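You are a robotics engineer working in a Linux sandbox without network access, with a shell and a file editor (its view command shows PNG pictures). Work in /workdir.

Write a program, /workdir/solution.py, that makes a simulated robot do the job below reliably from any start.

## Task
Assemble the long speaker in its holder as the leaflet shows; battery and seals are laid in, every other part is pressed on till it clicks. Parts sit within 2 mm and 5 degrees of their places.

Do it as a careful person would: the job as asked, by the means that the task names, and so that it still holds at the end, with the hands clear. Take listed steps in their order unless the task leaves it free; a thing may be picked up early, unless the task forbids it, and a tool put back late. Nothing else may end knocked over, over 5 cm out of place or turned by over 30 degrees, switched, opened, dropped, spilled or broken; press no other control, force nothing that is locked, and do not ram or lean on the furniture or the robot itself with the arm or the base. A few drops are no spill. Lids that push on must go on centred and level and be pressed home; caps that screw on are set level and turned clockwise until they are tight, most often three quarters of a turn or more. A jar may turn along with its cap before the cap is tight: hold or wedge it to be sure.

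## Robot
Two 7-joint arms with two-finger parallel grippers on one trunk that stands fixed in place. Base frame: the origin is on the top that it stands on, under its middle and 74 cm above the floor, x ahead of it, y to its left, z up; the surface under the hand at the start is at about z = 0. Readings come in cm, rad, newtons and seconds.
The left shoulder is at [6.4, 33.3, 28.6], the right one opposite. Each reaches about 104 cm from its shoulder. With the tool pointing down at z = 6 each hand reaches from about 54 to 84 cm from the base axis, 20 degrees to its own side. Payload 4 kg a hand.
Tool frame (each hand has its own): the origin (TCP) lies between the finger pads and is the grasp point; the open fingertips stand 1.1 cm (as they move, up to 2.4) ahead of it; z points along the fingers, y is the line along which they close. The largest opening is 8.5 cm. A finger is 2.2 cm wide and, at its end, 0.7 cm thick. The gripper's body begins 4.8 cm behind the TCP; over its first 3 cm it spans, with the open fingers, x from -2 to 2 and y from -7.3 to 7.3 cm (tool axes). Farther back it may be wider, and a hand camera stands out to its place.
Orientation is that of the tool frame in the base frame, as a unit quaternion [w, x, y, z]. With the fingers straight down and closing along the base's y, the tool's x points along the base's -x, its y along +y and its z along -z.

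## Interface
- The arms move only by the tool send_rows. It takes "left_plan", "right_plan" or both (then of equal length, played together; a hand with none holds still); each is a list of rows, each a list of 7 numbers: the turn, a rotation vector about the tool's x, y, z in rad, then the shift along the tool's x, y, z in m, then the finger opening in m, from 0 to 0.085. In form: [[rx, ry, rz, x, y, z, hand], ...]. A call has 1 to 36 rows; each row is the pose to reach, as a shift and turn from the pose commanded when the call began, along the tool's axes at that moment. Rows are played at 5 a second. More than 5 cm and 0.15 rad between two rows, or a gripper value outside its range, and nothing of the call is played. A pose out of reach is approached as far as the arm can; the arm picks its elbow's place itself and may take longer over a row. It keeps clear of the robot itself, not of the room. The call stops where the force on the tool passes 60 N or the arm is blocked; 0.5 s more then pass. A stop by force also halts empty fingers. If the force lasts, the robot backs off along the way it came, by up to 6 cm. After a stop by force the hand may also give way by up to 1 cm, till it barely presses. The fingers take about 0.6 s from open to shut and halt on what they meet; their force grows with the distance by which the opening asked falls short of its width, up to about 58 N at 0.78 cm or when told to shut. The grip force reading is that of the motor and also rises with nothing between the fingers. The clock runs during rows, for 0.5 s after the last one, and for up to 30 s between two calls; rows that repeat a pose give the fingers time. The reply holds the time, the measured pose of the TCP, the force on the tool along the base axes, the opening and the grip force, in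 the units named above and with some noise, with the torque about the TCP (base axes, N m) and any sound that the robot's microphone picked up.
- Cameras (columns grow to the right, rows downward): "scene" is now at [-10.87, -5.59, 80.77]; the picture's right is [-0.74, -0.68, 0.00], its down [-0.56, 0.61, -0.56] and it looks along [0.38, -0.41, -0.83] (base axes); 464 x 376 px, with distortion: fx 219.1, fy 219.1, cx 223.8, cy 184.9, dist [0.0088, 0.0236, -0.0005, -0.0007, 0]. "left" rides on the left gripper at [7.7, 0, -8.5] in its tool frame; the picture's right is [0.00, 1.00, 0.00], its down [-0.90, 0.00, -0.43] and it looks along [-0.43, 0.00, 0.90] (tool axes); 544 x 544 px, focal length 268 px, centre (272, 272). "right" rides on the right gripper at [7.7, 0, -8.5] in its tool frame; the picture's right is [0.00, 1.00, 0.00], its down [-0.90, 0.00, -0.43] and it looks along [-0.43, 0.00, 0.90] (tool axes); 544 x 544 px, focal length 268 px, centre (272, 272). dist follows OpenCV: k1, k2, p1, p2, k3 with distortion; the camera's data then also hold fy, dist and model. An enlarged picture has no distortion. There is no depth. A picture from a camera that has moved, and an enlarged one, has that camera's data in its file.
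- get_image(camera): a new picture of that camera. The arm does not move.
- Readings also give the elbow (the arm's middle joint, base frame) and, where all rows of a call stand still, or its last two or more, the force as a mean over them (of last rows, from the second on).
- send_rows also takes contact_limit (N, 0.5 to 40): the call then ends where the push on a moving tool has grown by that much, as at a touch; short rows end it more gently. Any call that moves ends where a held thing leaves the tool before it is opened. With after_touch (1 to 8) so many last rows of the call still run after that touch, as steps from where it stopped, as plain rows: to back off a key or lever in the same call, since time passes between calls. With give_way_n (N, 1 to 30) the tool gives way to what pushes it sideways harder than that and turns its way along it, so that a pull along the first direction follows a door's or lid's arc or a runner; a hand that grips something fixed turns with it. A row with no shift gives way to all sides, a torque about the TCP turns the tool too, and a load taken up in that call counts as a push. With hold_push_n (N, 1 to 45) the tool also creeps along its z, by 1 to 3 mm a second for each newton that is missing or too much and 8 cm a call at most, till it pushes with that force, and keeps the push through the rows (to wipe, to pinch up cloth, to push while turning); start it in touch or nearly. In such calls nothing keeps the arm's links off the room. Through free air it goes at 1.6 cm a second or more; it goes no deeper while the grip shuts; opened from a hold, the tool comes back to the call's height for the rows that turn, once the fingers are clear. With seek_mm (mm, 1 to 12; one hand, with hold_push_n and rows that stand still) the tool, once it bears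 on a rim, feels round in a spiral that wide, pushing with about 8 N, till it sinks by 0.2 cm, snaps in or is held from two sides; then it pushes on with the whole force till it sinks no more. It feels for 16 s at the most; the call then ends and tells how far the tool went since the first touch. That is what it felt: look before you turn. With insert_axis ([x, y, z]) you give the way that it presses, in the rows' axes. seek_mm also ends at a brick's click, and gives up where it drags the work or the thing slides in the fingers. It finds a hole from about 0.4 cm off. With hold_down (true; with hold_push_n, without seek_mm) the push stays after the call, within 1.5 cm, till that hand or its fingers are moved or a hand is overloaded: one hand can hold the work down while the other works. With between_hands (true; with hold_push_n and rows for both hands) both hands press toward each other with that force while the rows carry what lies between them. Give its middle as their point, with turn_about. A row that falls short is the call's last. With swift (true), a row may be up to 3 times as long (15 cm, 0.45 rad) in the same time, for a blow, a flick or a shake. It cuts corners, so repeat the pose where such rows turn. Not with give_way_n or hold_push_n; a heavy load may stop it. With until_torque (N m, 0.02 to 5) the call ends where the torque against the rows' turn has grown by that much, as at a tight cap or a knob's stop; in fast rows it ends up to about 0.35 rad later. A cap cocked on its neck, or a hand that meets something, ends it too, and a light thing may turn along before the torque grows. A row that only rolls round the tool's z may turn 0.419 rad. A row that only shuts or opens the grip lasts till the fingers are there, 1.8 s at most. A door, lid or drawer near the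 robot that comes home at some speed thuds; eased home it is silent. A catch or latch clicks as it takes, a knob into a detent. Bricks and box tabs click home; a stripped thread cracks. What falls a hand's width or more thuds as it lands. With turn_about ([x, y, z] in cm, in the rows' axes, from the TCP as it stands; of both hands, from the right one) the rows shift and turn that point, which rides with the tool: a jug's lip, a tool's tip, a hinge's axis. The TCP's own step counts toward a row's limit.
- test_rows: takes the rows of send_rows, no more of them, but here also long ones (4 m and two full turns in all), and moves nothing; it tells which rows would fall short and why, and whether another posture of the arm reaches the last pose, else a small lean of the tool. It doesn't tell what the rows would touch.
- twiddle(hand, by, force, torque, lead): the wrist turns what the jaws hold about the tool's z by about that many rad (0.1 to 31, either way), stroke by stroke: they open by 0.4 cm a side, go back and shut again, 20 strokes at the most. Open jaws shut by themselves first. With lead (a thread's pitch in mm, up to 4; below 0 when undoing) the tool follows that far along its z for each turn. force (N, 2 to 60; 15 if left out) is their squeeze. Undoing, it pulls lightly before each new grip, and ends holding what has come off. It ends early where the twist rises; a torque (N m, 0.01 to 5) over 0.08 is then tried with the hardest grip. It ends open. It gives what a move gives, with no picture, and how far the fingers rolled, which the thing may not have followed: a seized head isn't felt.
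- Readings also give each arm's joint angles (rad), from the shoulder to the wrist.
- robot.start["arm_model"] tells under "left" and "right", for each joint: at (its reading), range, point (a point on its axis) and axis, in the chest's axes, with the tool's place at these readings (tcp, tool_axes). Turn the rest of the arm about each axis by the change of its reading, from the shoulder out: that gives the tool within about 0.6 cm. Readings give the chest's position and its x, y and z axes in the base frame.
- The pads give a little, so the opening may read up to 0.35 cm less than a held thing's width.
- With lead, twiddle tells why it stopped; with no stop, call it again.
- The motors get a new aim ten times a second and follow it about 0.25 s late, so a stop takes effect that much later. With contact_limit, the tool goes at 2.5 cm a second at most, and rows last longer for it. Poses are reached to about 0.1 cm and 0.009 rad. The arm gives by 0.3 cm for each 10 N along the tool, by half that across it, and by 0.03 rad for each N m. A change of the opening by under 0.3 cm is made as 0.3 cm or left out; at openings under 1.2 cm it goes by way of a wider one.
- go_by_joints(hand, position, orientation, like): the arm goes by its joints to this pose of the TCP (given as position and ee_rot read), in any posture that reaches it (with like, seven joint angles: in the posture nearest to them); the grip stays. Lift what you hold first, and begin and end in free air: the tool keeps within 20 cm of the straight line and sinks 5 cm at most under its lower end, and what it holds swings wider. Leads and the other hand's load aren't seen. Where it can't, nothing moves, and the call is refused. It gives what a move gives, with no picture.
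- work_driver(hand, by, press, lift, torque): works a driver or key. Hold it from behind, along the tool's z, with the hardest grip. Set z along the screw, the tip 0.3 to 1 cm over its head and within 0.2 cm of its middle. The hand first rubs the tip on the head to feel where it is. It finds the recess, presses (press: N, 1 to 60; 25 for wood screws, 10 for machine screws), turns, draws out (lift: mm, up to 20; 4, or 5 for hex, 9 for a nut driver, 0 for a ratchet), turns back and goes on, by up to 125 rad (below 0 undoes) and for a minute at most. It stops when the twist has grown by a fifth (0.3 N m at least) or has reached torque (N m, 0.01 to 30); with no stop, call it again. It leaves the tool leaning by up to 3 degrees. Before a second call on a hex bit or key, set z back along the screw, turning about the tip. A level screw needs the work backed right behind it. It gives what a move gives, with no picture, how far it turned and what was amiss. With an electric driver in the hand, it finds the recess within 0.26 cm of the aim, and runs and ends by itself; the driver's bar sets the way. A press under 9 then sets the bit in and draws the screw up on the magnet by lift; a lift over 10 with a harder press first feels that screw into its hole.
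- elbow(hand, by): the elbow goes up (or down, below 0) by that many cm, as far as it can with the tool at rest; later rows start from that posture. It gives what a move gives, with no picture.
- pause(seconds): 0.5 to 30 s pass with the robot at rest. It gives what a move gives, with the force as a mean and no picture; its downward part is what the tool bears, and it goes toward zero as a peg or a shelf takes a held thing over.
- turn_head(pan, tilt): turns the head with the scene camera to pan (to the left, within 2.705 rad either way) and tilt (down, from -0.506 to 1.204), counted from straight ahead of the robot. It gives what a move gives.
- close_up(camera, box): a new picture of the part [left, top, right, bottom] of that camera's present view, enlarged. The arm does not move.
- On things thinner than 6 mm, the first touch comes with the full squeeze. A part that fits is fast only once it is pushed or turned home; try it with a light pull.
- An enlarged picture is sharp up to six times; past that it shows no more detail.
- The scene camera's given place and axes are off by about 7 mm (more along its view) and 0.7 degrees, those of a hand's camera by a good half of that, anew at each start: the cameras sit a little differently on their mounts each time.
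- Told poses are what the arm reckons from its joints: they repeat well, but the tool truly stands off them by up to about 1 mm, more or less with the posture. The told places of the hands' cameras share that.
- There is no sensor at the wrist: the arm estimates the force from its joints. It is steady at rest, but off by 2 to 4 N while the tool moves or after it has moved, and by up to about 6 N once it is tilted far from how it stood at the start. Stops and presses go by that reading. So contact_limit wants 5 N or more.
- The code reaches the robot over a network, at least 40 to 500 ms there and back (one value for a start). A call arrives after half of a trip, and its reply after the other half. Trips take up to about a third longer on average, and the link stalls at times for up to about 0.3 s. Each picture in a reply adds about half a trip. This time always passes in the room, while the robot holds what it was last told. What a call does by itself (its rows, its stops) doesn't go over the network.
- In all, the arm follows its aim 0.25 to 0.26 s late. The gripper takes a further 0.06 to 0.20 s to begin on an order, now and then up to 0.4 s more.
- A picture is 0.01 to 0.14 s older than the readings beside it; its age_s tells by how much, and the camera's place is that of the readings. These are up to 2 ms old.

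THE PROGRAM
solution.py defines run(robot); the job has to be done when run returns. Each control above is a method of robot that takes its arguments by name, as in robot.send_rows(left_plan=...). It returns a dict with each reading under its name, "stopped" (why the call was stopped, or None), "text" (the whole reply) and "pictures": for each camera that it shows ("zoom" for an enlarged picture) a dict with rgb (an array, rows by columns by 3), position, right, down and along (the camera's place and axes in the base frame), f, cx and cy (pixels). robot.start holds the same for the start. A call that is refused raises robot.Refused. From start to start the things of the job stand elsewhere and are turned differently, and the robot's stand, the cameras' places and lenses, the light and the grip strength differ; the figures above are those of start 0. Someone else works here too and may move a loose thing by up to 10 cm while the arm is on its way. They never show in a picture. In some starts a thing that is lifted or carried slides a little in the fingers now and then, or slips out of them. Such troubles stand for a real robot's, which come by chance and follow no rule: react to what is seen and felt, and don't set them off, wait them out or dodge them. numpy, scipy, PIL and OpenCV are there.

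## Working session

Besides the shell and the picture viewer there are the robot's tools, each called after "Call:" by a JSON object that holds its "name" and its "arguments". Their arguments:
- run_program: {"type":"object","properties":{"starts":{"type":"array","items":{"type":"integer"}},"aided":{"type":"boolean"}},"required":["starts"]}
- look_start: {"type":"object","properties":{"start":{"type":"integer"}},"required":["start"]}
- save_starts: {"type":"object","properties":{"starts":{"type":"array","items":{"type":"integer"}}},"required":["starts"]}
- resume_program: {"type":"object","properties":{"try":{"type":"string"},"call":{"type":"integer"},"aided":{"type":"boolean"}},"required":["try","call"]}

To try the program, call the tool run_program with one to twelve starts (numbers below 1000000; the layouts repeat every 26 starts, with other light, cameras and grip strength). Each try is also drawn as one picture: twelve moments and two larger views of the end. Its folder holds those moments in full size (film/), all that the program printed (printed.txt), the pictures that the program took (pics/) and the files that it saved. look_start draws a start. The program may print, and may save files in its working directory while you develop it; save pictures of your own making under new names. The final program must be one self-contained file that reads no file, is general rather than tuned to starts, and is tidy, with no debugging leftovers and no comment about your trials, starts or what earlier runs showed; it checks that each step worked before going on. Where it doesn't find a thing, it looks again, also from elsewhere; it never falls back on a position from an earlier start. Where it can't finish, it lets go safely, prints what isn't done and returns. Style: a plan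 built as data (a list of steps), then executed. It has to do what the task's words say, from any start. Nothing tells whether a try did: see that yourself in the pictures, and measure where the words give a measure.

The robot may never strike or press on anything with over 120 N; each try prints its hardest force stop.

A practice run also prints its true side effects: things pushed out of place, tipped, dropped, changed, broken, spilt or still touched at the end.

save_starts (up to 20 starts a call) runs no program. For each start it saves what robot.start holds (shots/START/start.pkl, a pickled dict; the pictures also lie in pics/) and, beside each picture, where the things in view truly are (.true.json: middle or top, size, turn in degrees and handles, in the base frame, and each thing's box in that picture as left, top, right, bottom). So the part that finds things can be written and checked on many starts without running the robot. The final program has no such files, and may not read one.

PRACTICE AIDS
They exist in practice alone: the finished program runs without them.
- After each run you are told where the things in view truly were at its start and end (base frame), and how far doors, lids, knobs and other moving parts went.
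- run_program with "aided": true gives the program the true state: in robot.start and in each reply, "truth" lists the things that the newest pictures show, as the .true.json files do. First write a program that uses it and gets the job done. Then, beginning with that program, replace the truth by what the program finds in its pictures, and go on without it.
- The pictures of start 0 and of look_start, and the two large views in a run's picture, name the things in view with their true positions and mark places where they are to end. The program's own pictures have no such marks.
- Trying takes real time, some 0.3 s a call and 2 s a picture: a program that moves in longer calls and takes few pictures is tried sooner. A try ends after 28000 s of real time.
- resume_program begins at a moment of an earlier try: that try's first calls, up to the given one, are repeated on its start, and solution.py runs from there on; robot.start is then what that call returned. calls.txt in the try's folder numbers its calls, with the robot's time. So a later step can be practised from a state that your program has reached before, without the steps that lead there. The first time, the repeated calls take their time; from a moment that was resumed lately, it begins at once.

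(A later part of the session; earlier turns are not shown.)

```bash
cd /workdir && cat src/f_survey.py src/f_tumbled.py src/g_scene.py
```

```text
# ---------------------------------------------------------------- finding things on the table

# For each colour: the logarithms of red and of blue over green (up to twice these), their leeway, and green's range.
COLOURS = {"orange": ((0.5, -0.65), 0.4, 40, 230), "red": ((0.6, -0.12), 0.4, 12, 160),
           "blue": ((-0.45, 0.38), 0.42, 30, 230), "green": ((-0.65, -0.45), 0.45, 30, 210),
           "copper": ((0.35, -0.55), 0.5, 25, 261), "black": ((0, -0.03), 0.3, 0, 145),
           "white": ((0, -0.05), 0.27, 90, 261)}
FIRST_OUTLOOKS = [(side, pose((38.3, y, 43.5), turn("z", np.pi) @ DOWN))
                  for side, y in (("right", -25), ("right", -10), ("left", 10), ("right", -35))]


@cache
def outlooks():
    """Hands and tool poses from which to look over the table."""
    return [(side, pose(SHOULDER[side] * (1, 1, 0) + turn("z", swing) @ (out, 0, height), turn("z", swing + yaw) @ DOWN))
            for side in SHOULDER for swing in np.linspace(-2.1, 2.1, 15)
            for out, height in ((27, 26), (27, 38), (37, 38), (44, 24), (54, 20)) for yaw in (np.pi, 2.1, -2.1, 1.2, -1.2)]


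def in_sight(tool, spots, things):
    """How well the camera on a tool at this pose would see each of the spots, from 0 to 1."""
    camera, spots = tool @ MOUNT, spots + 0.5 * UP
    local, rays = carry(inverse(camera), spots), camera[:3, 3] - spots
    worth = (np.abs(local[:, :2]).max(1) < 0.9 * local[:, 2]) * np.clip(55 * rays[:, 2] / (rays ** 2).sum(1), 0, 1) ** 2
    for shape, frame in [(gripper_shape(WIDE_OPEN), tool), *things]:
        back, seen = inverse(frame), worth > 0
        worth[seen] *= ~shape.hides(carry(back, camera[:3, 3]), carry(back, spots[seen]), 0.2)
    return worth


def likely_places(view, shape, turns, spots):
    """Frames on the table among the spots where the view's edges are like those of the shape; the best first."""
    cell = 0.13 if shape.radius < 6 else 0.3
    low, high = spots[:, :2].min(0) - shape.radius - 1, spots[:, :2].max(0) + shape.radius + 1
    axes = [a + cell * np.arange(fft.next_fast_len(int((b - a) / cell))) for a, b in zip(low, high)]
    cells = np.stack(np.meshgrid(*axes), axis=-1)
    points, directions = shape.edges_seen(1e4 * UP)
    yaws = np.linspace(0, 2 * np.pi / turns, 1 if turns == ROUND else int(min(3 * shape.radius / cell, 72) / turns), endpoint=False)
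    spectra = np.zeros((len(yaws), *cells.shape[:2]), np.complex64)
    layers = np.round(points[:, 2] / 0.7)
    for here in (layers == layer for layer in set(layers) if (layers == layer).mean() > 0.15):
        field = edge_spectrum(view, np.dstack([cells, np.full(cells.shape[:2], points[here, 2].mean())]))
        for spectrum, yaw in zip(spectra, yaws):
            back = turn("z", -yaw)
            spectrum += field * pattern_spectrum(points[here] @ back / cell, directions[here] @ back, field.shape)
    scores = fft.ifft2(spectra).real
    best = scores.max(0)
    peaks = np.argwhere((best == cv2.dilate(best, np.ones((9, 9)))) & (best > 0.08 * len(points)))
    frames = [flat_pose(*cells[row, column], 0, yaws[scores[:, row, column].argmax()])
              for row, column in sorted(peaks, key=lambda peak: -best[tuple(peak)])]
    return [frame for frame in frames if np.linalg.norm(spots - frame[:3, 3], axis=1).min() < 2.2]


def edge_spectrum(view, points):
    """The spectrum of the unexplained edges that the view shows on a flat grid of points."""
    pixels = view.project(points)
    edges = edge_field(sample(view.tone, pixels)) * view.unexplained(pixels)[..., None]
    return fft.fft2(cv2.GaussianBlur(edges, (0, 0), 0.9).view(np.complex64)[..., 0])


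def pattern_spectrum(points, directions, size):
    """What to multiply an edge spectrum by, to match it with edges at these points of its grid."""
    pattern = np.zeros(size, np.complex64)
    columns, rows, _ = np.rint(points).astype(int).T
    np.add.at(pattern, (rows, columns), -doubled(directions) @ (1, 1j))
    return fft.fft2(pattern).conj()


def colours_fit(view, shape, frame, may_be_hidden=False):
    """Whether the shape's faces are in view and have their colours, glare aside."""
    eye = carry(inverse(frame), view.eye)
    for colour, points in shape.paint.items():
        points = carry(frame, points[~shape.hides(eye, points)])
        seen = view.shows(points)
        hidden = seen.sum() <= 0.4 * len(seen)
        if len(points) < 5 or hidden and may_be_hidden:
            continue
        if hidden:
            return False
        red, green, blue = sample(view.rgb, view.project(points[None, seen]))[0].T + 5.0
        hue, leeway, darkest, brightest = COLOURS[colour]
        off = np.linalg.norm(np.log([red / green, blue / green]).T[:, None] - np.outer(np.linspace(1, 2, 9), hue), axis=2)
        if np.mean((off.min(1) < leeway) & (darkest < green) & (green < brightest)) < 0.3:
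            return False
    return True


def sightings(view, shape, turns, spots):
    """Fits of the shape to unknown things that the view shows upright on the table; the best borne out first."""
    likely = (frame for frame in likely_places(view, shape, turns, spots)
              if clearance(as_balls(carry(frame, [shape.high[2] * UP])), view.known) > 0.25 and colours_fit(view, shape, frame))
    frames = [fit([view], shape, frame, lying_leeway(turns), reach=0.3).frame for frame in islice(likely, 6)]
    return sorted((Fit(frame, view.evidence(shape, frame)) for frame in frames), key=lambda found: -found.match)


def locate(view, kind, frame):
    """Fits the kind to what lies upright near the frame, and tells how well the view bears that out."""
    frame = find([view], kind.shape, frame, lying_leeway(kind.turns)).frame
    return Fit(frame, view.evidence(kind.shape, frame))


def recognise(view, kind, place):
    """The best fit of the kind to what lies upright on the table near the place."""
    spots = place * (1, 1, 0) + lattice(*[np.linspace(-0.6, 0.6, 5) * kind.shape.radius] * 2)
    fits = [locate(view, kind, seen.frame @ flat_pose(0, 0, 0, yaw))
            for seen in sightings(view, kind.shape, kind.turns, spots)[:1]
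            for yaw in ((0, np.pi) if kind.turns == 1 else (0,))]
    return max(fits, key=lambda found: found.match, default=Fit(pose(place), 0.0))


def lying_leeway(turns):
    """How far a thing on the table may be from where it seems to lie."""
    return 0.3, 0.3, 0.03, 0.003, 0.003, 0.08 * (turns != ROUND)


def lattice(xs, ys):
    return np.array([(x, y, 0) for x in xs for y in ys], float)


# ---------------------------------------------------------------- finding a part that has fallen

PATCH, CELLS_PER_RADIUS = 120, 24


def odd_places(view):
    """Places where the view shows unexplained edges that run in more than one direction, each with a strength."""
    field = edge_field(view.tone)
    view.unexplained(np.zeros((1, 1, 2)))
    field *= cv2.erode(view.mask, np.ones((3, 3)))[..., None]
    field *= np.linalg.norm(field, axis=2, keepdims=True)
    amount, bias = (cv2.GaussianBlur(part, (0, 0), 9) for part in (np.linalg.norm(field, axis=2), field))
    strength = amount - np.linalg.norm(bias, axis=2)
    peaks = np.argwhere((strength == cv2.dilate(strength, np.ones((21, 21)))) & (strength > 0.04))
    return [(view.spot_behind(peak[::-1]), strength[tuple(peak)]) for peak in peaks]


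def texture(tone):
    """The fine detail of a picture's brightness, which soft shadows leave alone, and its hues."""
    light = tone.mean(2, keepdims=True)
    return np.dstack([1.5 * (light[..., 0] - cv2.GaussianBlur(light, (0, 0), 5)), 2.5 * cv2.GaussianBlur(tone - light, (0, 0), 1.5)])


def changes(before, view):
    """Which pixels of the view are unlike what an earlier view from the same place shows there."""
    earlier, kernel = sample(before.tone, before.project(view.points_at(3))), np.ones((3, 3))
    pair = texture(view.tone - np.median(view.tone - earlier, axis=(0, 1))), texture(earlier)
    beyond = np.max([np.maximum(a - cv2.dilate(b, kernel), cv2.erode(b, kernel) - a) for a, b in (pair, pair[::-1])], axis=(0, 3))
    return np.float32(cv2.GaussianBlur(beyond.clip(0, 0.15), (0, 0), 1.5) > 0.05)


@cache
def aspects(kind):
    """How a kind looks from all sides: each view's axes, edge points and directions; edges that fall together count once."""
    shape, views, result = kind.shape, [], []
    for polar in np.linspace(0, np.pi, 19 if kind.turns == ROUND else 13):
        count = 1 if kind.turns == ROUND else max(4 * round(6 * np.sin(polar)) // kind.turns, 1)
        views += [turn("z", 2 * np.pi * k / count / kind.turns) @ turn("y", polar) for k in range(count)]
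    stride, width = int(0.5 * shape.radius / CELLS_PER_RADIUS / shape.spacing) + 1, shape.radius / CELLS_PER_RADIUS
    for axes in views:
        points, directions = (values[::stride] for values in shape.edges_seen(shape.middle + 22 * axes[:, 2]))
        points, directions = (points - shape.middle) @ axes, directions @ axes[:, :2]
        lengths, directions = np.linalg.norm(directions, axis=1), unit(directions)
        nearness = np.exp(-((points[:, None, :2] - points[:, :2]) ** 2).sum(2) / (2 * width ** 2))
        crowd = (nearness * (directions @ directions.T) ** 2) @ lengths * stride * shape.spacing / (2.5 * width)
        result.append((axes, points, directions * np.sqrt(lengths / np.maximum(crowd, 1))[:, None]))
    return result


def guesses(view, kind, place):
    """Frames near the place, turned any way, in which the kind's edges are like those in the view; the best first."""
    shape, cell, far, scored = kind.shape, kind.shape.radius / CELLS_PER_RADIUS, np.linalg.norm(view.eye - place), []
    spectra = np.array([pattern_spectrum(points * far / (far - points[:, 2:]) / cell, directions, (PATCH, PATCH))
                        / np.linalg.norm(directions) for _, points, directions in aspects(kind)], np.complex64)
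    cells = cell * np.stack(np.meshgrid(*[np.arange(PATCH) - PATCH / 2] * 2, [0]), axis=-1)[:, :, 0]
    view, near = copy(view), np.linalg.norm(cells, axis=2) < shape.radius + 0.5
    view.tone = cv2.GaussianBlur(view.tone, (0, 0), 0.3 * cell * view.focal / view.depth(place))
    for roll in np.linspace(0, 2 * np.pi, 48, endpoint=False):
        plane = pose(place, facing(view.eye - place) @ turn("z", roll))
        scores = fft.ifft2(edge_spectrum(view, carry(plane, cells)) * spectra).real[:, near]
        scored += [(score.max(), plane, cells[near][score.argmax()], aspect[0]) for score, aspect in zip(scores, aspects(kind))]
    chosen = []
    for _, plane, middle, axes in sorted(scored, key=lambda entry: -entry[0]):
        frame = plane @ pose(middle, axes.T) @ pose(-shape.middle)
        if all(angle_between(twin_like(kind, frame, other), other) > 0.4 for other in chosen):
            chosen.append(frame)
            yield frame


def rested(view, shape, frame):
    """The frame moved along the line of sight to the nearest place where the shape rests on something."""
    middle, skin = carry(frame, shape.middle), carry(frame, shape.skin)
    sight = unit(middle - view.eye)
    steps = np.arange(-7, 0.01, 0.07) / -sight[2] - skin[:, 2].min() / sight[2]
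    slim = (skin + (middle - skin) * (1, 1, 0) * 0.12 / shape.radius)[::len(skin) // 300 + 1]
    near = [thing for thing in view.known[1:] if clearance(as_balls(middle + np.outer(steps, sight), shape.radius), [thing]) < 0]
    free = np.array([clearance(as_balls(slim + step * sight), near) > -0.05 for step in steps])
    return shifted(frame, min(steps[free & ~np.r_[free[1:], False]], key=abs, default=0) * sight)


def squared(kind, frame):
    """The frame turned about the part's middle so that those of its axes that are nearly level are quite so."""
    up = frame[2, :3]
    sizes = np.r_[[np.hypot(*up[:2])] * 2, abs(up[2])] if kind.turns == ROUND else np.abs(up)
    nearly_up = frame[:3, :3] @ unit(up * (sizes > 0.33))
    return turned_about(frame, kind.shape.middle, -np.arccos(min(nearly_up[2], 1)) * facing(nearly_up)[:, 1])


def refined(view, shape, frame):
    """Fits the shape to what lies near the frame, however it is turned, and sets it on what is under it."""
    frame = rested(view, shape, frame)
    for depth, swing in ((0.7, 0.12), (0.05, 0.05)):
        middle = carry(frame, shape.middle)
        leeway, pivot = (0.12, 0.12, depth, swing, swing, swing), pose(middle, facing(view.eye - middle))
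        frame = rested(view, shape, find([view], shape, frame, leeway, pivot, max(0.02 * shape.radius, 0.05)).frame)
    return frame


def merit(view, shape, frame):
    """How much more speaks for the shape lying in this frame than against it."""
    return (view.support(shape, frame)[1] - 0.35).sum() * shape.spacing * min(view.evidence(shape, frame) / 0.4, 1)


def realigned(view, shape, frame, leeway=(0.2, 0.2, 0.1, 0, 0, 0.06)):
    """Fits the shape to what lies near the frame, leaning as it does there."""
    frame = rested(view, shape, frame)
    return find([view], shape, frame, leeway, pose(carry(frame, shape.middle))).frame


def right_way_round(view, kind, frame, likely_up):
    """The frame of a domed part or that turned over: a rounded end is shaded differently at its rim, a flat one is not."""
    shape, sight = kind.shape, unit(view.eye - frame[:3, 3])
    away, facing_eye = sorted((frame, turned_over(kind, frame)), key=lambda way: way[:3, 2] @ sight)
    if facing_eye[:3, 2] @ sight < 0.35:
        return max(away, facing_eye, key=lambda way: way[:3, 2] @ likely_up)
    circle = np.array([turn("z", angle)[:, 0] for angle in np.linspace(0, 2 * np.pi, 96, endpoint=False)])
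    rings = np.array([(shape.high[0] - inset) * circle + shape.high[2] * UP for inset in (0.45, 0.35, 0.25, 0.08)])
    tones, places = (values.reshape(4, 16, 6, 3).mean(2) for values in (sample(view.tone, view.project(carry(facing_eye, rings))), rings))
    uneven = tones - places @ np.linalg.lstsq(places[:3].reshape(-1, 3), tones[:3].reshape(-1, 3), rcond=None)[0]
    return facing_eye if np.median(np.linalg.norm(uneven[3] - uneven[2], axis=1)) > 0.052 else away


def identify(view, kind, place, earlier=None):
    """The best fit of the kind to what lies near the place, however it lies; a square lie is the likelier one.

    An earlier look, as a view and the frame found in it, has its say too.
    """
    shape = kind.shape
    frames = [recognise(view, kind, place).frame, *(refined(view, shape, frame) for frame in islice(guesses(view, kind, place), 7))]
    frames = sorted(frames, key=lambda frame: -merit(view, shape, frame))[:3]
    frames += [realigned(view, shape, earlier[1])] if earlier else []
    squares = [realigned(view, shape, realigned(view, shape, squared(kind, frame)), (0.05, 0.05, 0.01, 0, 0, 0.02))
               for frame in frames]
    merits = np.array([merit(view, shape, frame) for frame in frames + squares])
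    if earlier:
        merits += [merit(earlier[0], shape, realigned(earlier[0], shape, frame)) for frame in frames + squares]
    frame = (frames + squares)[np.argmax(merits * np.repeat([1, 1.2], len(frames)))]
    frame = min(ways_up(kind, frame), key=tilt_of)
    if kind.domed:
        frame = right_way_round(view, kind, frame, earlier[1][:3, 2] if earlier else UP)
    return Fit(frame, view.evidence(shape, frame) * colours_fit(view, shape, frame, bool(earlier)))


# ---------------------------------------------------------------- the plan

@dataclass(frozen=True)
class Step:
    """A part and its seat (x, y, z of its underside) in the shell's frame.

    Once it is less than entry over the seat it is past every edge that could catch it. A part that does not click is
    only laid in; a ring goes over a collar of the given radius.
    """
    name: str
    kind: Kind
    seat: tuple
    entry: float
    free_along: bool = False
    clicks: bool = True
    collar: float = 0.0


PLAN = [
    Step("battery", BATTERY, (-5.0, 0, 1.2), 0.35, clicks=False),
    Step("battery clip", CLIP, (-3.6, 0, 1.9), 0.3, free_along=True),
    Step("board", BOARD, (4.8, 0, 1.8), 0.35),
    Step("module", MODULE, (2.1, 0, 1.96), 0.27, free_along=True),
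    Step("baffle", BAFFLE, (0, 0, 4.23), 0.35),
    Step("first seal", SEAL, (-6.6, 0, 5.23), 0.55, clicks=False, collar=1.8),
    Step("second seal", SEAL, (2.8, 0, 5.23), 0.55, clicks=False, collar=1.8),
    Step("first driver", DRIVER, (-6.6, 0, 3.78), 0.45),
    Step("second driver", DRIVER, (2.8, 0, 3.78), 0.45),
    Step("bass disc", DISC, (-1.9, 0, 4.73), 0.3),
    Step("button", BUTTON, (7.6, -1.5, 5.35), 0.4),
    Step("knob", KNOB, (7.6, 1.1, 5.35), 0.4),
    Step("grille", GRILLE, (-1.9, 0, 5.23), 0.35),
]


@cache
def assembly(steps):
    """The shell with the parts of these steps in their seats."""
    return Shape(0.1, *SHELL.blocks, *(block.moved(*step.seat) for step in steps for block in step.kind.shape.blocks))


@cache
def in_holder(steps):
    return Shape(0.15, *assembly(steps).blocks, *HOLDER.blocks)


# ---------------------------------------------------------------- what lies where

REGRIP_COST, CLEARING_COST = 5.0, 20.0
UPRIGHT = 0.04


@dataclass(eq=False)
class Part:
    """A loose part. One that has fallen keeps the view in which it was found; a doubtful one may be something else.

    One that was seen to be new on the holder needs no second look.
    """
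    kind: Kind
    frame: np.ndarray
    view: View = None
    doubtful: bool = False
    on_holder: bool = False
    lost: bool = False

    @property
    def middle(self):
        return carry(self.frame, self.kind.shape.middle)


class Scene:
    """The furniture, the shell with the steps done so far, and the loose parts that have been seen."""

    def __init__(self):
        self.furniture = [(TRUNK, np.eye(4))]
        self.bench, self.shell = None, None
        self.loose, self.done, self.decoys = [], (), []

    def things(self, without=None):
        built = [] if self.shell is None else [(assembly(self.done), self.shell), (HOLDER, self.shell)]
        return self.furniture + built + [(part.kind.shape, part.frame) for part in self.loose if part is not without]

    def obstacles(self, without):
        """The things as a passing hand takes them: all but the furniture are solid boxes."""
        return self.furniture + [(shape.hull, frame) for shape, frame in self.things(without)[len(self.furniture):]]

    def parts(self, kind):
        return [part for part in self.loose if part.kind is kind]

    def missing(self, kind):
        return sum(step.kind is kind for step in PLAN[len(self.done):]) > len(self.parts(kind))

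    def over_shell(self, place):
        return HOLDER.box.outside(carry(inverse(self.shell), place)) < 0

    def move_shell(self, frame):
        for part in self.loose:
            if part.on_holder:
                part.frame = on_table(frame) @ inverse(self.shell) @ part.frame
        self.shell = on_table(frame)

    def align(self, view):
        """Puts the shell where this view shows it, so that what else the view shows fits in with it."""
        found = find([view], in_holder(self.done), self.shell, (0.25, 0.25, 0.02, 0, 0, 0.003), grain=0.08)
        if found.match > 0.45 and len(view.edges(in_holder(self.done), found.frame)[0]) > 80:
            self.move_shell(found.frame)

    def taken(self, kind, frame):
        """Whether something known lies at the frame that could be mistaken for a part of this kind."""
        seats = [self.shell @ pose(step.seat) for step in self.done if step.kind is kind]
        return any(gap(other, frame) < 1.2 for other in [*seats, *self.decoys, *(part.frame for part in self.loose)])

    def table_spots(self):
        """Places on the table where a part might lie."""
        spots = carry(self.bench, lattice(range(-30, 58, 3), range(-33, 41, 3)))
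        fixed = [*self.furniture, (HOLDER, self.shell)]
        return spots[[clearance(np.array([[*spot[:2], 0.5, 0]]), fixed) > 0.2 for spot in spots]]

    def shell_spots(self):
        """Places on the holder and the shell where a part might have fallen, each as high as what is there."""
        spots = lattice(np.arange(-11, 11.1, 2.75), (-4.3, 0, 4.3)) + 0.8 * UP
        for block in assembly(self.done).blocks:
            spots[:, 2] = np.maximum(spots[:, 2], block.top * (block.outside(spots) < 0))
        return carry(self.shell, spots)

    def free_frames(self, part, lie, room):
        """For each place on the table, the nearest first, the frames in which the part has that much room in that lie."""
        shape, things = part.kind.shape, self.things(part)
        places = carry(self.bench, lattice(range(-24, 41, 4), range(-24, 21, 4)))
        for place in sorted(places, key=lambda place: np.linalg.norm(place - [part.middle, self.shell[:3, 3]], axis=1).sum()):
            if clearance(as_balls([place]), things) > room:
                frames = [flat_pose(*place, yaw) @ lie for yaw in np.arange(0, 2 * np.pi, np.pi / 12)]
                yield [frame for frame in frames if clearance(placed(frame, balls_of(shape)), things) > room]

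    def spot_for(self, part, first, lie=np.eye(4), second=None):
        """A frame at which the first hold can lay the part down in that lie, and the second can take it up."""
        things, start = self.things(part), joints_for(first.side, part.frame @ first.tool)
        for frames in chain(self.free_frames(part, lie, 2.8), self.free_frames(part, lie, 1.2)):
            for frame in sorted(frames, key=lambda frame: np.abs(joints_for(first.side, frame @ first.tool) - start).max()):
                if best_twin(first, [frame], first.grip.width + 1.0, things, 0.8)[0] < 1.5 and (second is None or best_twin(
                        second, twins(part.kind, frame) if tilt_of(lie) < UPRIGHT else [frame],
                        second.grip.width + 1.0, things, 0.8)[0] < 1.5):
                    return frame
        return None

    def pick_strain(self, hold, part, frames, slack=0.0):
        """Loose things may be brushed aside for a pick, but not the shell or the holder."""
        inside = CAVITY.outside(carry(inverse(self.shell), part.middle)) < 0
        things = [*self.things(part), (THICK_WALLS if inside else SHELL.hull, self.shell)]
        needed = (-0.03 if self.over_shell(part.middle) else -0.3) - slack
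        return best_twin(hold, frames, hold.grip.width + APPROACH, things, needed)

    def seat_strain(self, hold, step, part, wrist=None):
        if not hold.grip.seats:
            return np.inf, None
        frames = twins(step.kind, self.shell @ pose(step.seat + hold.grip.drop * UP))[:1 if hold.grip.slide else None]
        return best_twin(hold, frames, hold.grip.width + hold.grip.slack, self.things(part), -0.03, wrist)
```

```bash
cd /workdir && sed -n 1,330p src/h_job.py
```

```text
# ---------------------------------------------------------------- doing the job

ATTEMPTS = 10
LOOKS = 6


class Search:
    """Tells where the way into a seat most likely is, given the places where the part caught."""

    def __init__(self, free_along):
        self.spots = np.stack(np.meshgrid(*[np.linspace(-0.4, 0.4, 81)] * 2), axis=-1).reshape(-1, 2)
        self.odds = np.exp(-(self.spots ** 2).sum(1) / (2 * 0.1 ** 2))
        self.window = np.array([np.inf if free_along else 0.055, 0.055])
        self.hops_left = 12 if free_along else 30

    def next_after(self, missed):
        self.hops_left -= 1
        if self.hops_left < 0:
            raise Trouble("it does not go in")
        self.odds *= 1 - 0.95 * np.exp(-(((self.spots - missed) / self.window) ** 4).sum(1))
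        return self.spots[self.odds.argmax()]


def wiping_path(centre, radius):
    """Tool poses that sweep the corners of the shut fingertips round a circle, each no lower than at the centre."""
    corners = np.array([(1.1 * x, 0.72 * y, tip_ahead(0)) for x in BOTH for y in BOTH]) @ centre[:3, :3].T
    path = []
    for angle in np.linspace(0, 4 * np.pi, 33):
        places = np.outer(np.arange(0, 2, 0.02), turn("z", angle)[:, 0]) - corners.mean(0) * (1, 1, 0)
        radii = np.linalg.norm((places[:, None] + corners)[..., :2], axis=2)
        last = (radii.max(1) < min(1.4 + 0.15 * angle, radius)).sum()
        outer = radii[last] > min(1.5, radii[last].max() - 0.3)
        path.append(shifted(centre, places[last] + (corners[:, 2].min() - corners[outer, 2].min()) * UP))
    return path


@dataclass
class Way:
    """A part, the frame of it that a hold is to take, and the spot where it is laid down if not at its seat."""
    cost: float
    part: Part
    frame: np.ndarray
    hold: Hold
    spot: np.ndarray = None


def unfinished(lean, before):
    """The cost of setting a part down at a lean, from which it falls either upright or into another lie."""
    if lean < 0.45:
        return 15 * lean ** 2
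    return 10 + 3 * lean + 30 * max(lean - 1.5, 0) if lean < before - 0.5 else 35


class Job:
    def __init__(self, robot):
        self.scene = Scene()
        self.hands = {side: Hand(robot, side) for side in SHOULDER}
        self.hand = None
        self.hold, self.picked_from, self.failed_holds, self.pressed_in_vain = None, None, [], False
        self.spots, self.unseen, self.tried = None, None, []
        self.shell, self.before = None, None

    # -- moving about

    def travel(self, hand, goal):
        """Takes the hand to the goal: an empty one high and by the joints, a full one along a low line if it can."""
        balls, things = gripper_balls(round(hand.width, 1)), self.scene.obstacles(hand.part)
        if hand.part:
            balls = np.vstack([balls, placed(hand.held, balls_of(hand.part.kind.shape))])
        floor = 26 if self.scene.shell is None else 2.5 if hand.part else 10
        far = np.abs(joints_for(hand.side, goal) - hand.joints).max() > 0.35
        tipping = abs(goal[2, 2] - hand.pose[2, 2]) > 0.3
        swings, glides = [(self.swing, max(floor, 5) + more) for more in (0, 10, 20)], [(self.glide, floor)]
        moves = swings + glides if far and (tipping or not hand.part) else glides + swings
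        if not any(move(hand, goal, balls, things, height) for move, height in moves):
            raise Trouble(f"there is no way for the {hand.side} hand")

    @staticmethod
    def glide(hand, goal, balls, things, floor):
        way = route(hand, goal, balls, things, min(floor, max(bottom(tool, balls) for tool in (hand.pose, goal))))
        stops = [way[0], *way, way[-1], goal] if way else []
        for first in range(0, len(stops), 12):
            hand.lift_elbow()
            try:
                hand.go(*stops[first:first + 12], stride=1.5 if hand.part else 3.0)
            except OutOfReach:
                return False
        return bool(way)

    @staticmethod
    def swing(hand, goal, balls, things, floor):
        start, way = swing_route(hand, goal, balls, things, floor)
        if way and (start[2, 3] > hand.pose[2, 3] or not hand.part and abs(hand.opening - hand.width) > 0.3):
            hand.go(start)
        arrived = bool(way) and all(map(hand.swing_to, way))
        if arrived:
            hand.go(goal)
        return arrived

    def park(self, hand):
        """Folds the arm up, turned away from the other one as far as the room allows."""
        outward = np.sign(SHOULDER[hand.side][1])
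        for swing in outward * np.arange(1.3, -0.3, -0.15):
            tool = pose(SHOULDER[hand.side] + turn("z", swing) @ (27, 0, 10), turn("z", swing + np.pi) @ DOWN)
            if room_for(hand.side, tool, gripper_balls(WIDE_OPEN), self.scene.things()) >= 3:
                return self.travel(hand, tool)

    def bring(self, side, opening, goal):
        """Brings the empty hand of that side to the goal, with the other one out of its way."""
        hand = self.hands[side]
        if self.hand is not hand:
            self.park(self.hands["left" if side == "right" else "right"])
            self.hand = hand
        if hand.mount_error is None:
            hand.calibrate()
        hand.opening = opening
        self.travel(hand, goal)
        return hand

    # -- finding things

    def find_workplace(self):
        """Finds the shell in its holder and the leaflet behind it, then the parts."""
        scene = self.scene
        for side, tool in FIRST_OUTLOOKS:
            overview = self.bring(side, WIDE_OPEN, tool).look_round()
            view, spots = overview.among(scene.things()), lattice(range(6, 61, 3), range(-75, 46, 3))
            for seen in sightings(view, SHELL_IN_HOLDER, 2, spots[view.shows(spots)])[:2]:
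                if self.confirm_workplace(view, seen.frame):
                    self.spots = scene.table_spots()
                    self.unseen = np.ones(len(self.spots))
                    return self.take_stock(overview)
        raise Trouble("the holder and the leaflet are not to be seen")

    def confirm_workplace(self, overview, frame):
        scene = self.scene
        view = self.hand.look_at(SHELL_IN_HOLDER, frame, 1, scene.things())
        holder = find([view], SHELL_IN_HOLDER, frame, (0.3, 0.3, 0.03, 0.002, 0.002, 0.02))
        ways_round = [on_table(holder.frame) @ flat_pose(0, 0, 0, yaw) for yaw in (0, np.pi)]
        bench = max(ways_round, key=lambda way: way[0, 1])
        foot = bench @ pose((0, 23, 0))
        leaflet = find([overview], LEAFLET, leaflet_frame(foot), (3, 1.5, 0.01, 0.002, 0.002, 0.05), foot, 0.3)
        if min(holder.match, leaflet.match) < 0.5:
            return False
        view = view.among([(Shape(9.0, SHELL.blocks[0]), bench)])
        scene.shell = max(ways_round, key=lambda way: fit([view], FITTINGS, way, (0.1, 0.1, 0.03, 0, 0, 0.005)).match)
        scene.bench = bench
        scene.furniture += [(SURROUNDINGS, bench), (LEAFLET, leaflet.frame)]
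        return True

    def survey(self, kinds, fallen=None):
        """Looks over the table from one place after another till no part of these kinds is missing."""
        for look in range(LOOKS):
            if (look or not fallen) and not any(map(self.scene.missing, kinds)):
                return
            things, balls = self.scene.things(), gripper_balls(WIDE_OPEN)
            free = [(side, tool) for side, tool in outlooks()
                    if reaches(side, tool) and room_for(side, tool, balls, things) >= 3]
            worth = [in_sight(tool, self.spots, things) @ self.unseen * (1 if side == self.hand.side else 0.7)
                     for side, tool in free]
            side, tool = free[np.argmax(worth)]
            self.take_stock(self.bring(side, WIDE_OPEN, tool).look_round(), fallen)

    def look_down(self, side, tool):
        view = self.bring(side, WIDE_OPEN, tool).look_at(HOLDER, self.scene.shell, 1)
        self.scene.align(view)
        return view

    def note_holder(self):
        """Keeps a picture of the holder from straight above, so that a part that falls onto it will stand out."""
        scene, things = self.scene, self.scene.things()
        tools = [scene.shell @ pose(26 * UP, turn("z", yaw) @ DOWN @ turn("y", lean)) @ pose(-MOUNT[:3, 3])
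                 for yaw in np.arange(0, 2 * np.pi, np.pi / 8) for lean in (0, -0.25, -0.5)]
        tools = [tool for tool in tools if in_sight(tool, carry(scene.shell, HOLDER.corners), []).all()]
        outlook = min(product(SHOULDER, tools), key=lambda pair: strain(*pair, WIDE_OPEN, things, 1.5) + np.abs(
            joints_for(*pair) - self.hands[pair[0]].joints).max() + 5 * (pair[0] != self.hand.side))
        self.before = outlook, self.look_down(*outlook)

    def search_holder(self, kind):
        """Looks for a part of that kind where the holder looks unlike it did before the step; tells whether one is there."""
        scene, shape, (outlook, before) = self.scene, kind.shape, self.before
        view = self.look_down(*outlook)
        changed, scale = changes(before, view), view.focal / (view.eye[2] - 3)
        on_holder = HOLDER.box.outside(carry(inverse(scene.shell), view.points_at(3))) < 1
        density = cv2.GaussianBlur(changed * on_holder, (0, 0), 0.5 * shape.radius * scale)
        if density.max() < 0.12:
            return False
        places = [view.points_at(level + shape.middle[2]).reshape(-1, 3)[density.argmax()] for level in (1.5, 4.8)]
        close = self.hand.look_at(shape, pose(places[0]), shape.radius, scene.things())
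        close.mask = sample(cv2.dilate(changed, np.ones((7, 7))), view.project(close.points_at(3)))
        found = max((identify(close, kind, place) for place in places), key=lambda found: merit(close, shape, found.frame))
        if found.match > 0.3:
            scene.loose.append(Part(kind, found.frame, close, on_holder=True))
        return found.match > 0.3

    def search_round(self, place, kind):
        """Looks for a part of that kind however it lies, first near the place."""
        scene = self.scene
        self.spots, self.tried = np.vstack([scene.table_spots(), scene.shell_spots()]), []
        self.unseen = 0.03 + np.exp(-(np.linalg.norm(self.spots[:, :2] - place[:2], axis=1) / 10) ** 2)
        self.survey([kind], kind)

    def take_stock(self, overview, fallen=None):
        """Forgets the parts that are gone from the view, and adds the missing ones that it shows."""
        scene = self.scene
        scene.align(overview)
        for part in [part for part in scene.loose if part.view is None]:
            view = overview.among(scene.things(part))
            shown = view.shows(carry(part.frame, part.kind.shape.corners + 0.1 * UP))
            found = locate(view, part.kind, part.frame) if shown.mean() > 0.5 else Fit(part.frame, 0.0)
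            if found.match > 0.3:
                part.frame = on_table(found.frame)
            elif shown.all():
                scene.loose.remove(part)
        for kind in sorted(filter(scene.missing, KINDS), key=lambda kind: kind is fallen):
            (self.pick_out_fallen if kind is fallen else self.pick_out_upright)(overview.among(scene.things()), kind)
        self.unseen *= 1 - 0.9 * in_sight(self.hand.pose, self.spots, scene.things())

    def seen_upright(self, view, kind):
        """The likeliest sightings of a kind that stands on the table."""
        spots = self.spots[view.shows(self.spots + 0.5 * UP) & (self.spots[:, 2] == 0)]
        return [found for found in (sightings(view, kind.shape, kind.turns, spots)[:4] if len(spots) else [])
                if found.match > 0.3 and not self.scene.taken(kind, found.frame)]

    def pick_out_upright(self, view, kind):
        """Takes an enlarged look at each of the likeliest sightings of a kind, and keeps the best ones as parts."""
        scene, looks, seen = self.scene, [], [found.frame for found in self.seen_upright(view, kind)]
        while seen and scene.missing(kind):
            frame, seen = seen[0], [other for other in seen if gap(other, seen[0]) > 1.5]
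            looks.append(recognise(self.hand.look_at(kind.shape, frame, 1.5, scene.things()), kind, frame[:3, 3]))
            for found in sorted(looks, key=lambda found: -found.match):
                if found.match > (0.65 if seen else 0.42) and scene.missing(kind) and not scene.taken(kind, found.frame):
                    scene.loose.append(Part(kind, on_table(found.frame), doubtful=found.match < 0.6))

    def pick_out_fallen(self, view, kind):
        """Takes an enlarged look at the oddest places in the view, and keeps what looks most like the kind."""
        scene, looks = self.scene, []
        fixed, reach = [view.known[0], *scene.furniture], kind.shape.radius
        places = [(carry(found.frame, kind.shape.middle), found.match - 0.45) for found in self.seen_upright(view, kind)]
        places += [(place, strength) for place, strength in odd_places(view) if clearance(as_balls([place]), fixed) > 0.8]
        places = [(place, strength * self.interest(place)) for place, strength in places]
        places = [place for place, interest in sorted(places, key=lambda pair: -pair[1]) if interest > 0]
        while places and len(looks) < 5 and all(found.match < 0.55 for found, _ in looks):
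            place, places = places[0], [other for other in places if np.linalg.norm((other - places[0])[:2]) > reach]
            self.tried.append(place)
            close = self.hand.look_at(kind.shape, pose(place), min(1.5 * reach, reach + 2), scene.things())
            found = identify(close, kind, place)
            looks.append((replace(found, match=found.match * (not scene.taken(kind, found.frame))), close))
        for found, close in sorted(looks, key=lambda look: -look[0].match)[:1]:
            if found.match > 0.42:
                scene.loose.append(Part(kind, found.frame, close, doubtful=found.match < 0.55))

    def interest(self, place):
        """How likely a place is for what is sought: less so where it has been looked for, and on other parts."""
        gaps = np.linalg.norm(self.spots[:, :2] - place[:2], axis=1)
        covered = clearance(as_balls([place]), [(part.kind.shape, part.frame) for part in self.scene.loose]) < 0.4
        doubts = covered + sum(np.linalg.norm((place - other)[:2]) < 2 for other in self.tried)
        return (gaps.min() < 3) * np.sqrt(self.unseen[gaps.argmin()]) * 0.4 ** doubts

    def sight_shell(self, step, things):
        """Finds the shell's frame near the step's seat, as the working hand sees it."""
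        scene = self.scene
        view = self.hand.look_at(SHELL, scene.shell, 0, things)
        leeway = 0.2, 0.2, 0.05, 0.002, 0.002, 0.005
        found = find([view], assembly(scene.done), scene.shell, leeway, scene.shell @ pose(step.seat))
        if found.match < 0.4:
            raise Trouble("the shell is not to be seen")
        self.shell = found.frame
        scene.move_shell(found.frame)

    def sight_seat(self, step):
        """The frame of a part that lies at the step's seat, and how far it is aside and above; none where none does."""
        scene, shape = self.scene, step.kind.shape
        self.hand.set_opening(WIDE_OPEN)
        self.sight_shell(step, [(shape, scene.shell @ pose(step.seat))] if shape.radius < 6 else [])
        seat = self.shell @ pose(step.seat)
        view = self.hand.look_at(shape, seat, 0.8, [(assembly(scene.done), scene.shell)])
        found = find([view], shape, seat, (0.15, 0.15, 0.15, 0.05, 0.05, 0.03 * (step.kind.turns != ROUND)))
        if found.match < 0.45 or not (colours_fit(view, shape, found.frame) or view.evidence(shape, found.frame) > 0.55):
            return None, np.inf, np.inf
        errors = carry(inverse(seat) @ found.frame, shape.corners * (0.8, 0.8, 0)) - shape.corners * (0.8, 0.8, 0)
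        return found.frame, np.linalg.norm(errors[:, :2], axis=1).max(), errors[:, 2].max()

    # -- choosing holds

    def bother(self, hold):
        """What a hold costs wherever it is used: more with the idle hand, and where the like has failed."""
        return hold.cost + 1.5 * (hold.side != self.hand.side) + 1.2 * sum(map(hold.resembles, self.failed_holds)) ** 2

    def ranked(self, kind, grips, strain_of):
        """The feasible holds with their costs, the cheapest first."""
        costs = {hold: self.bother(hold) + strain_of(hold)[0] for hold in holds_of(kind, grips)}
        return {hold: costs[hold] for hold in sorted(costs, key=costs.get) if costs[hold] < np.inf}

    def ways_to_seat(self, step, part):
        """Ways to pick an upright part: for its seat at once, or to regrip it at a spot."""
        scene, kind = self.scene, part.kind
        picking = self.ranked(kind, kind.grips, lambda hold: scene.pick_strain(hold, part, twins(kind, part.frame)))
        seating = self.ranked(kind, kind.grips, lambda hold: scene.seat_strain(hold, step, part))
        frames = {hold: scene.pick_strain(hold, part, twins(kind, part.frame))[1] for hold in picking}
        ways = [Way(seating[hold] + picking[hold], part, frames[hold], hold) for hold in seating if hold in picking]
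        pairs = [(picking[first] + 2 * seating[second] + REGRIP_COST, first, second)
                 for first in list(picking)[:3] for second in list(seating)[:2]]
        for cost, first, second in sorted(pairs, key=lambda pair: pair[0]):
            if all(cost < way.cost for way in ways) and (spot := scene.spot_for(part, first, second=second)) is not None:
                ways.append(Way(cost, part, frames[first], first, spot))
        return ways

    def ways_to_right(self, part):
        """A way to pick a part however it lies: to turn it towards upright, or to lay it where that can be done."""
        scene, kind, frame = self.scene, part.kind, part.frame
        plans = [(self.bother(hold) + unfinished(lean_of(kind, turned), lean_of(kind, frame)), hold, turned)
                 for hold in grabs(kind, frame) for turned in (turned_up(kind, frame, hold), frame)]
        plans.sort(key=lambda plan: plan[0])
        handiest = next((hold for _, hold, _ in plans if straddles(kind, frame, hold)), None)
        for hopeful in (True, False):
            strains = ((scene.pick_strain(hold, part, [frame])[0], cost, hold, turned) for cost, hold, turned in plans
                       if (turned is not frame) == hopeful and straddles(kind, frame, hold))
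            feasible = [(cost + strain + 8 * drop, hold, lie)
                        for strain, cost, hold, turned in islice((entry for entry in strains if entry[0] < np.inf), 25)
                        for lie, drop in [landing(kind, turned, hold)]]
            for cost, hold, lie in sorted(feasible, key=lambda entry: entry[0])[:4]:
                stuck = lean_of(kind, lie) > max(lean_of(kind, frame) - 0.5, 0.45)
                if (spot := scene.spot_for(part, hold, lie, handiest if stuck else None)) is not None:
                    return [Way(cost + REGRIP_COST, part, frame, hold, spot)]
        return []

    def ways_to_clear(self, part):
```

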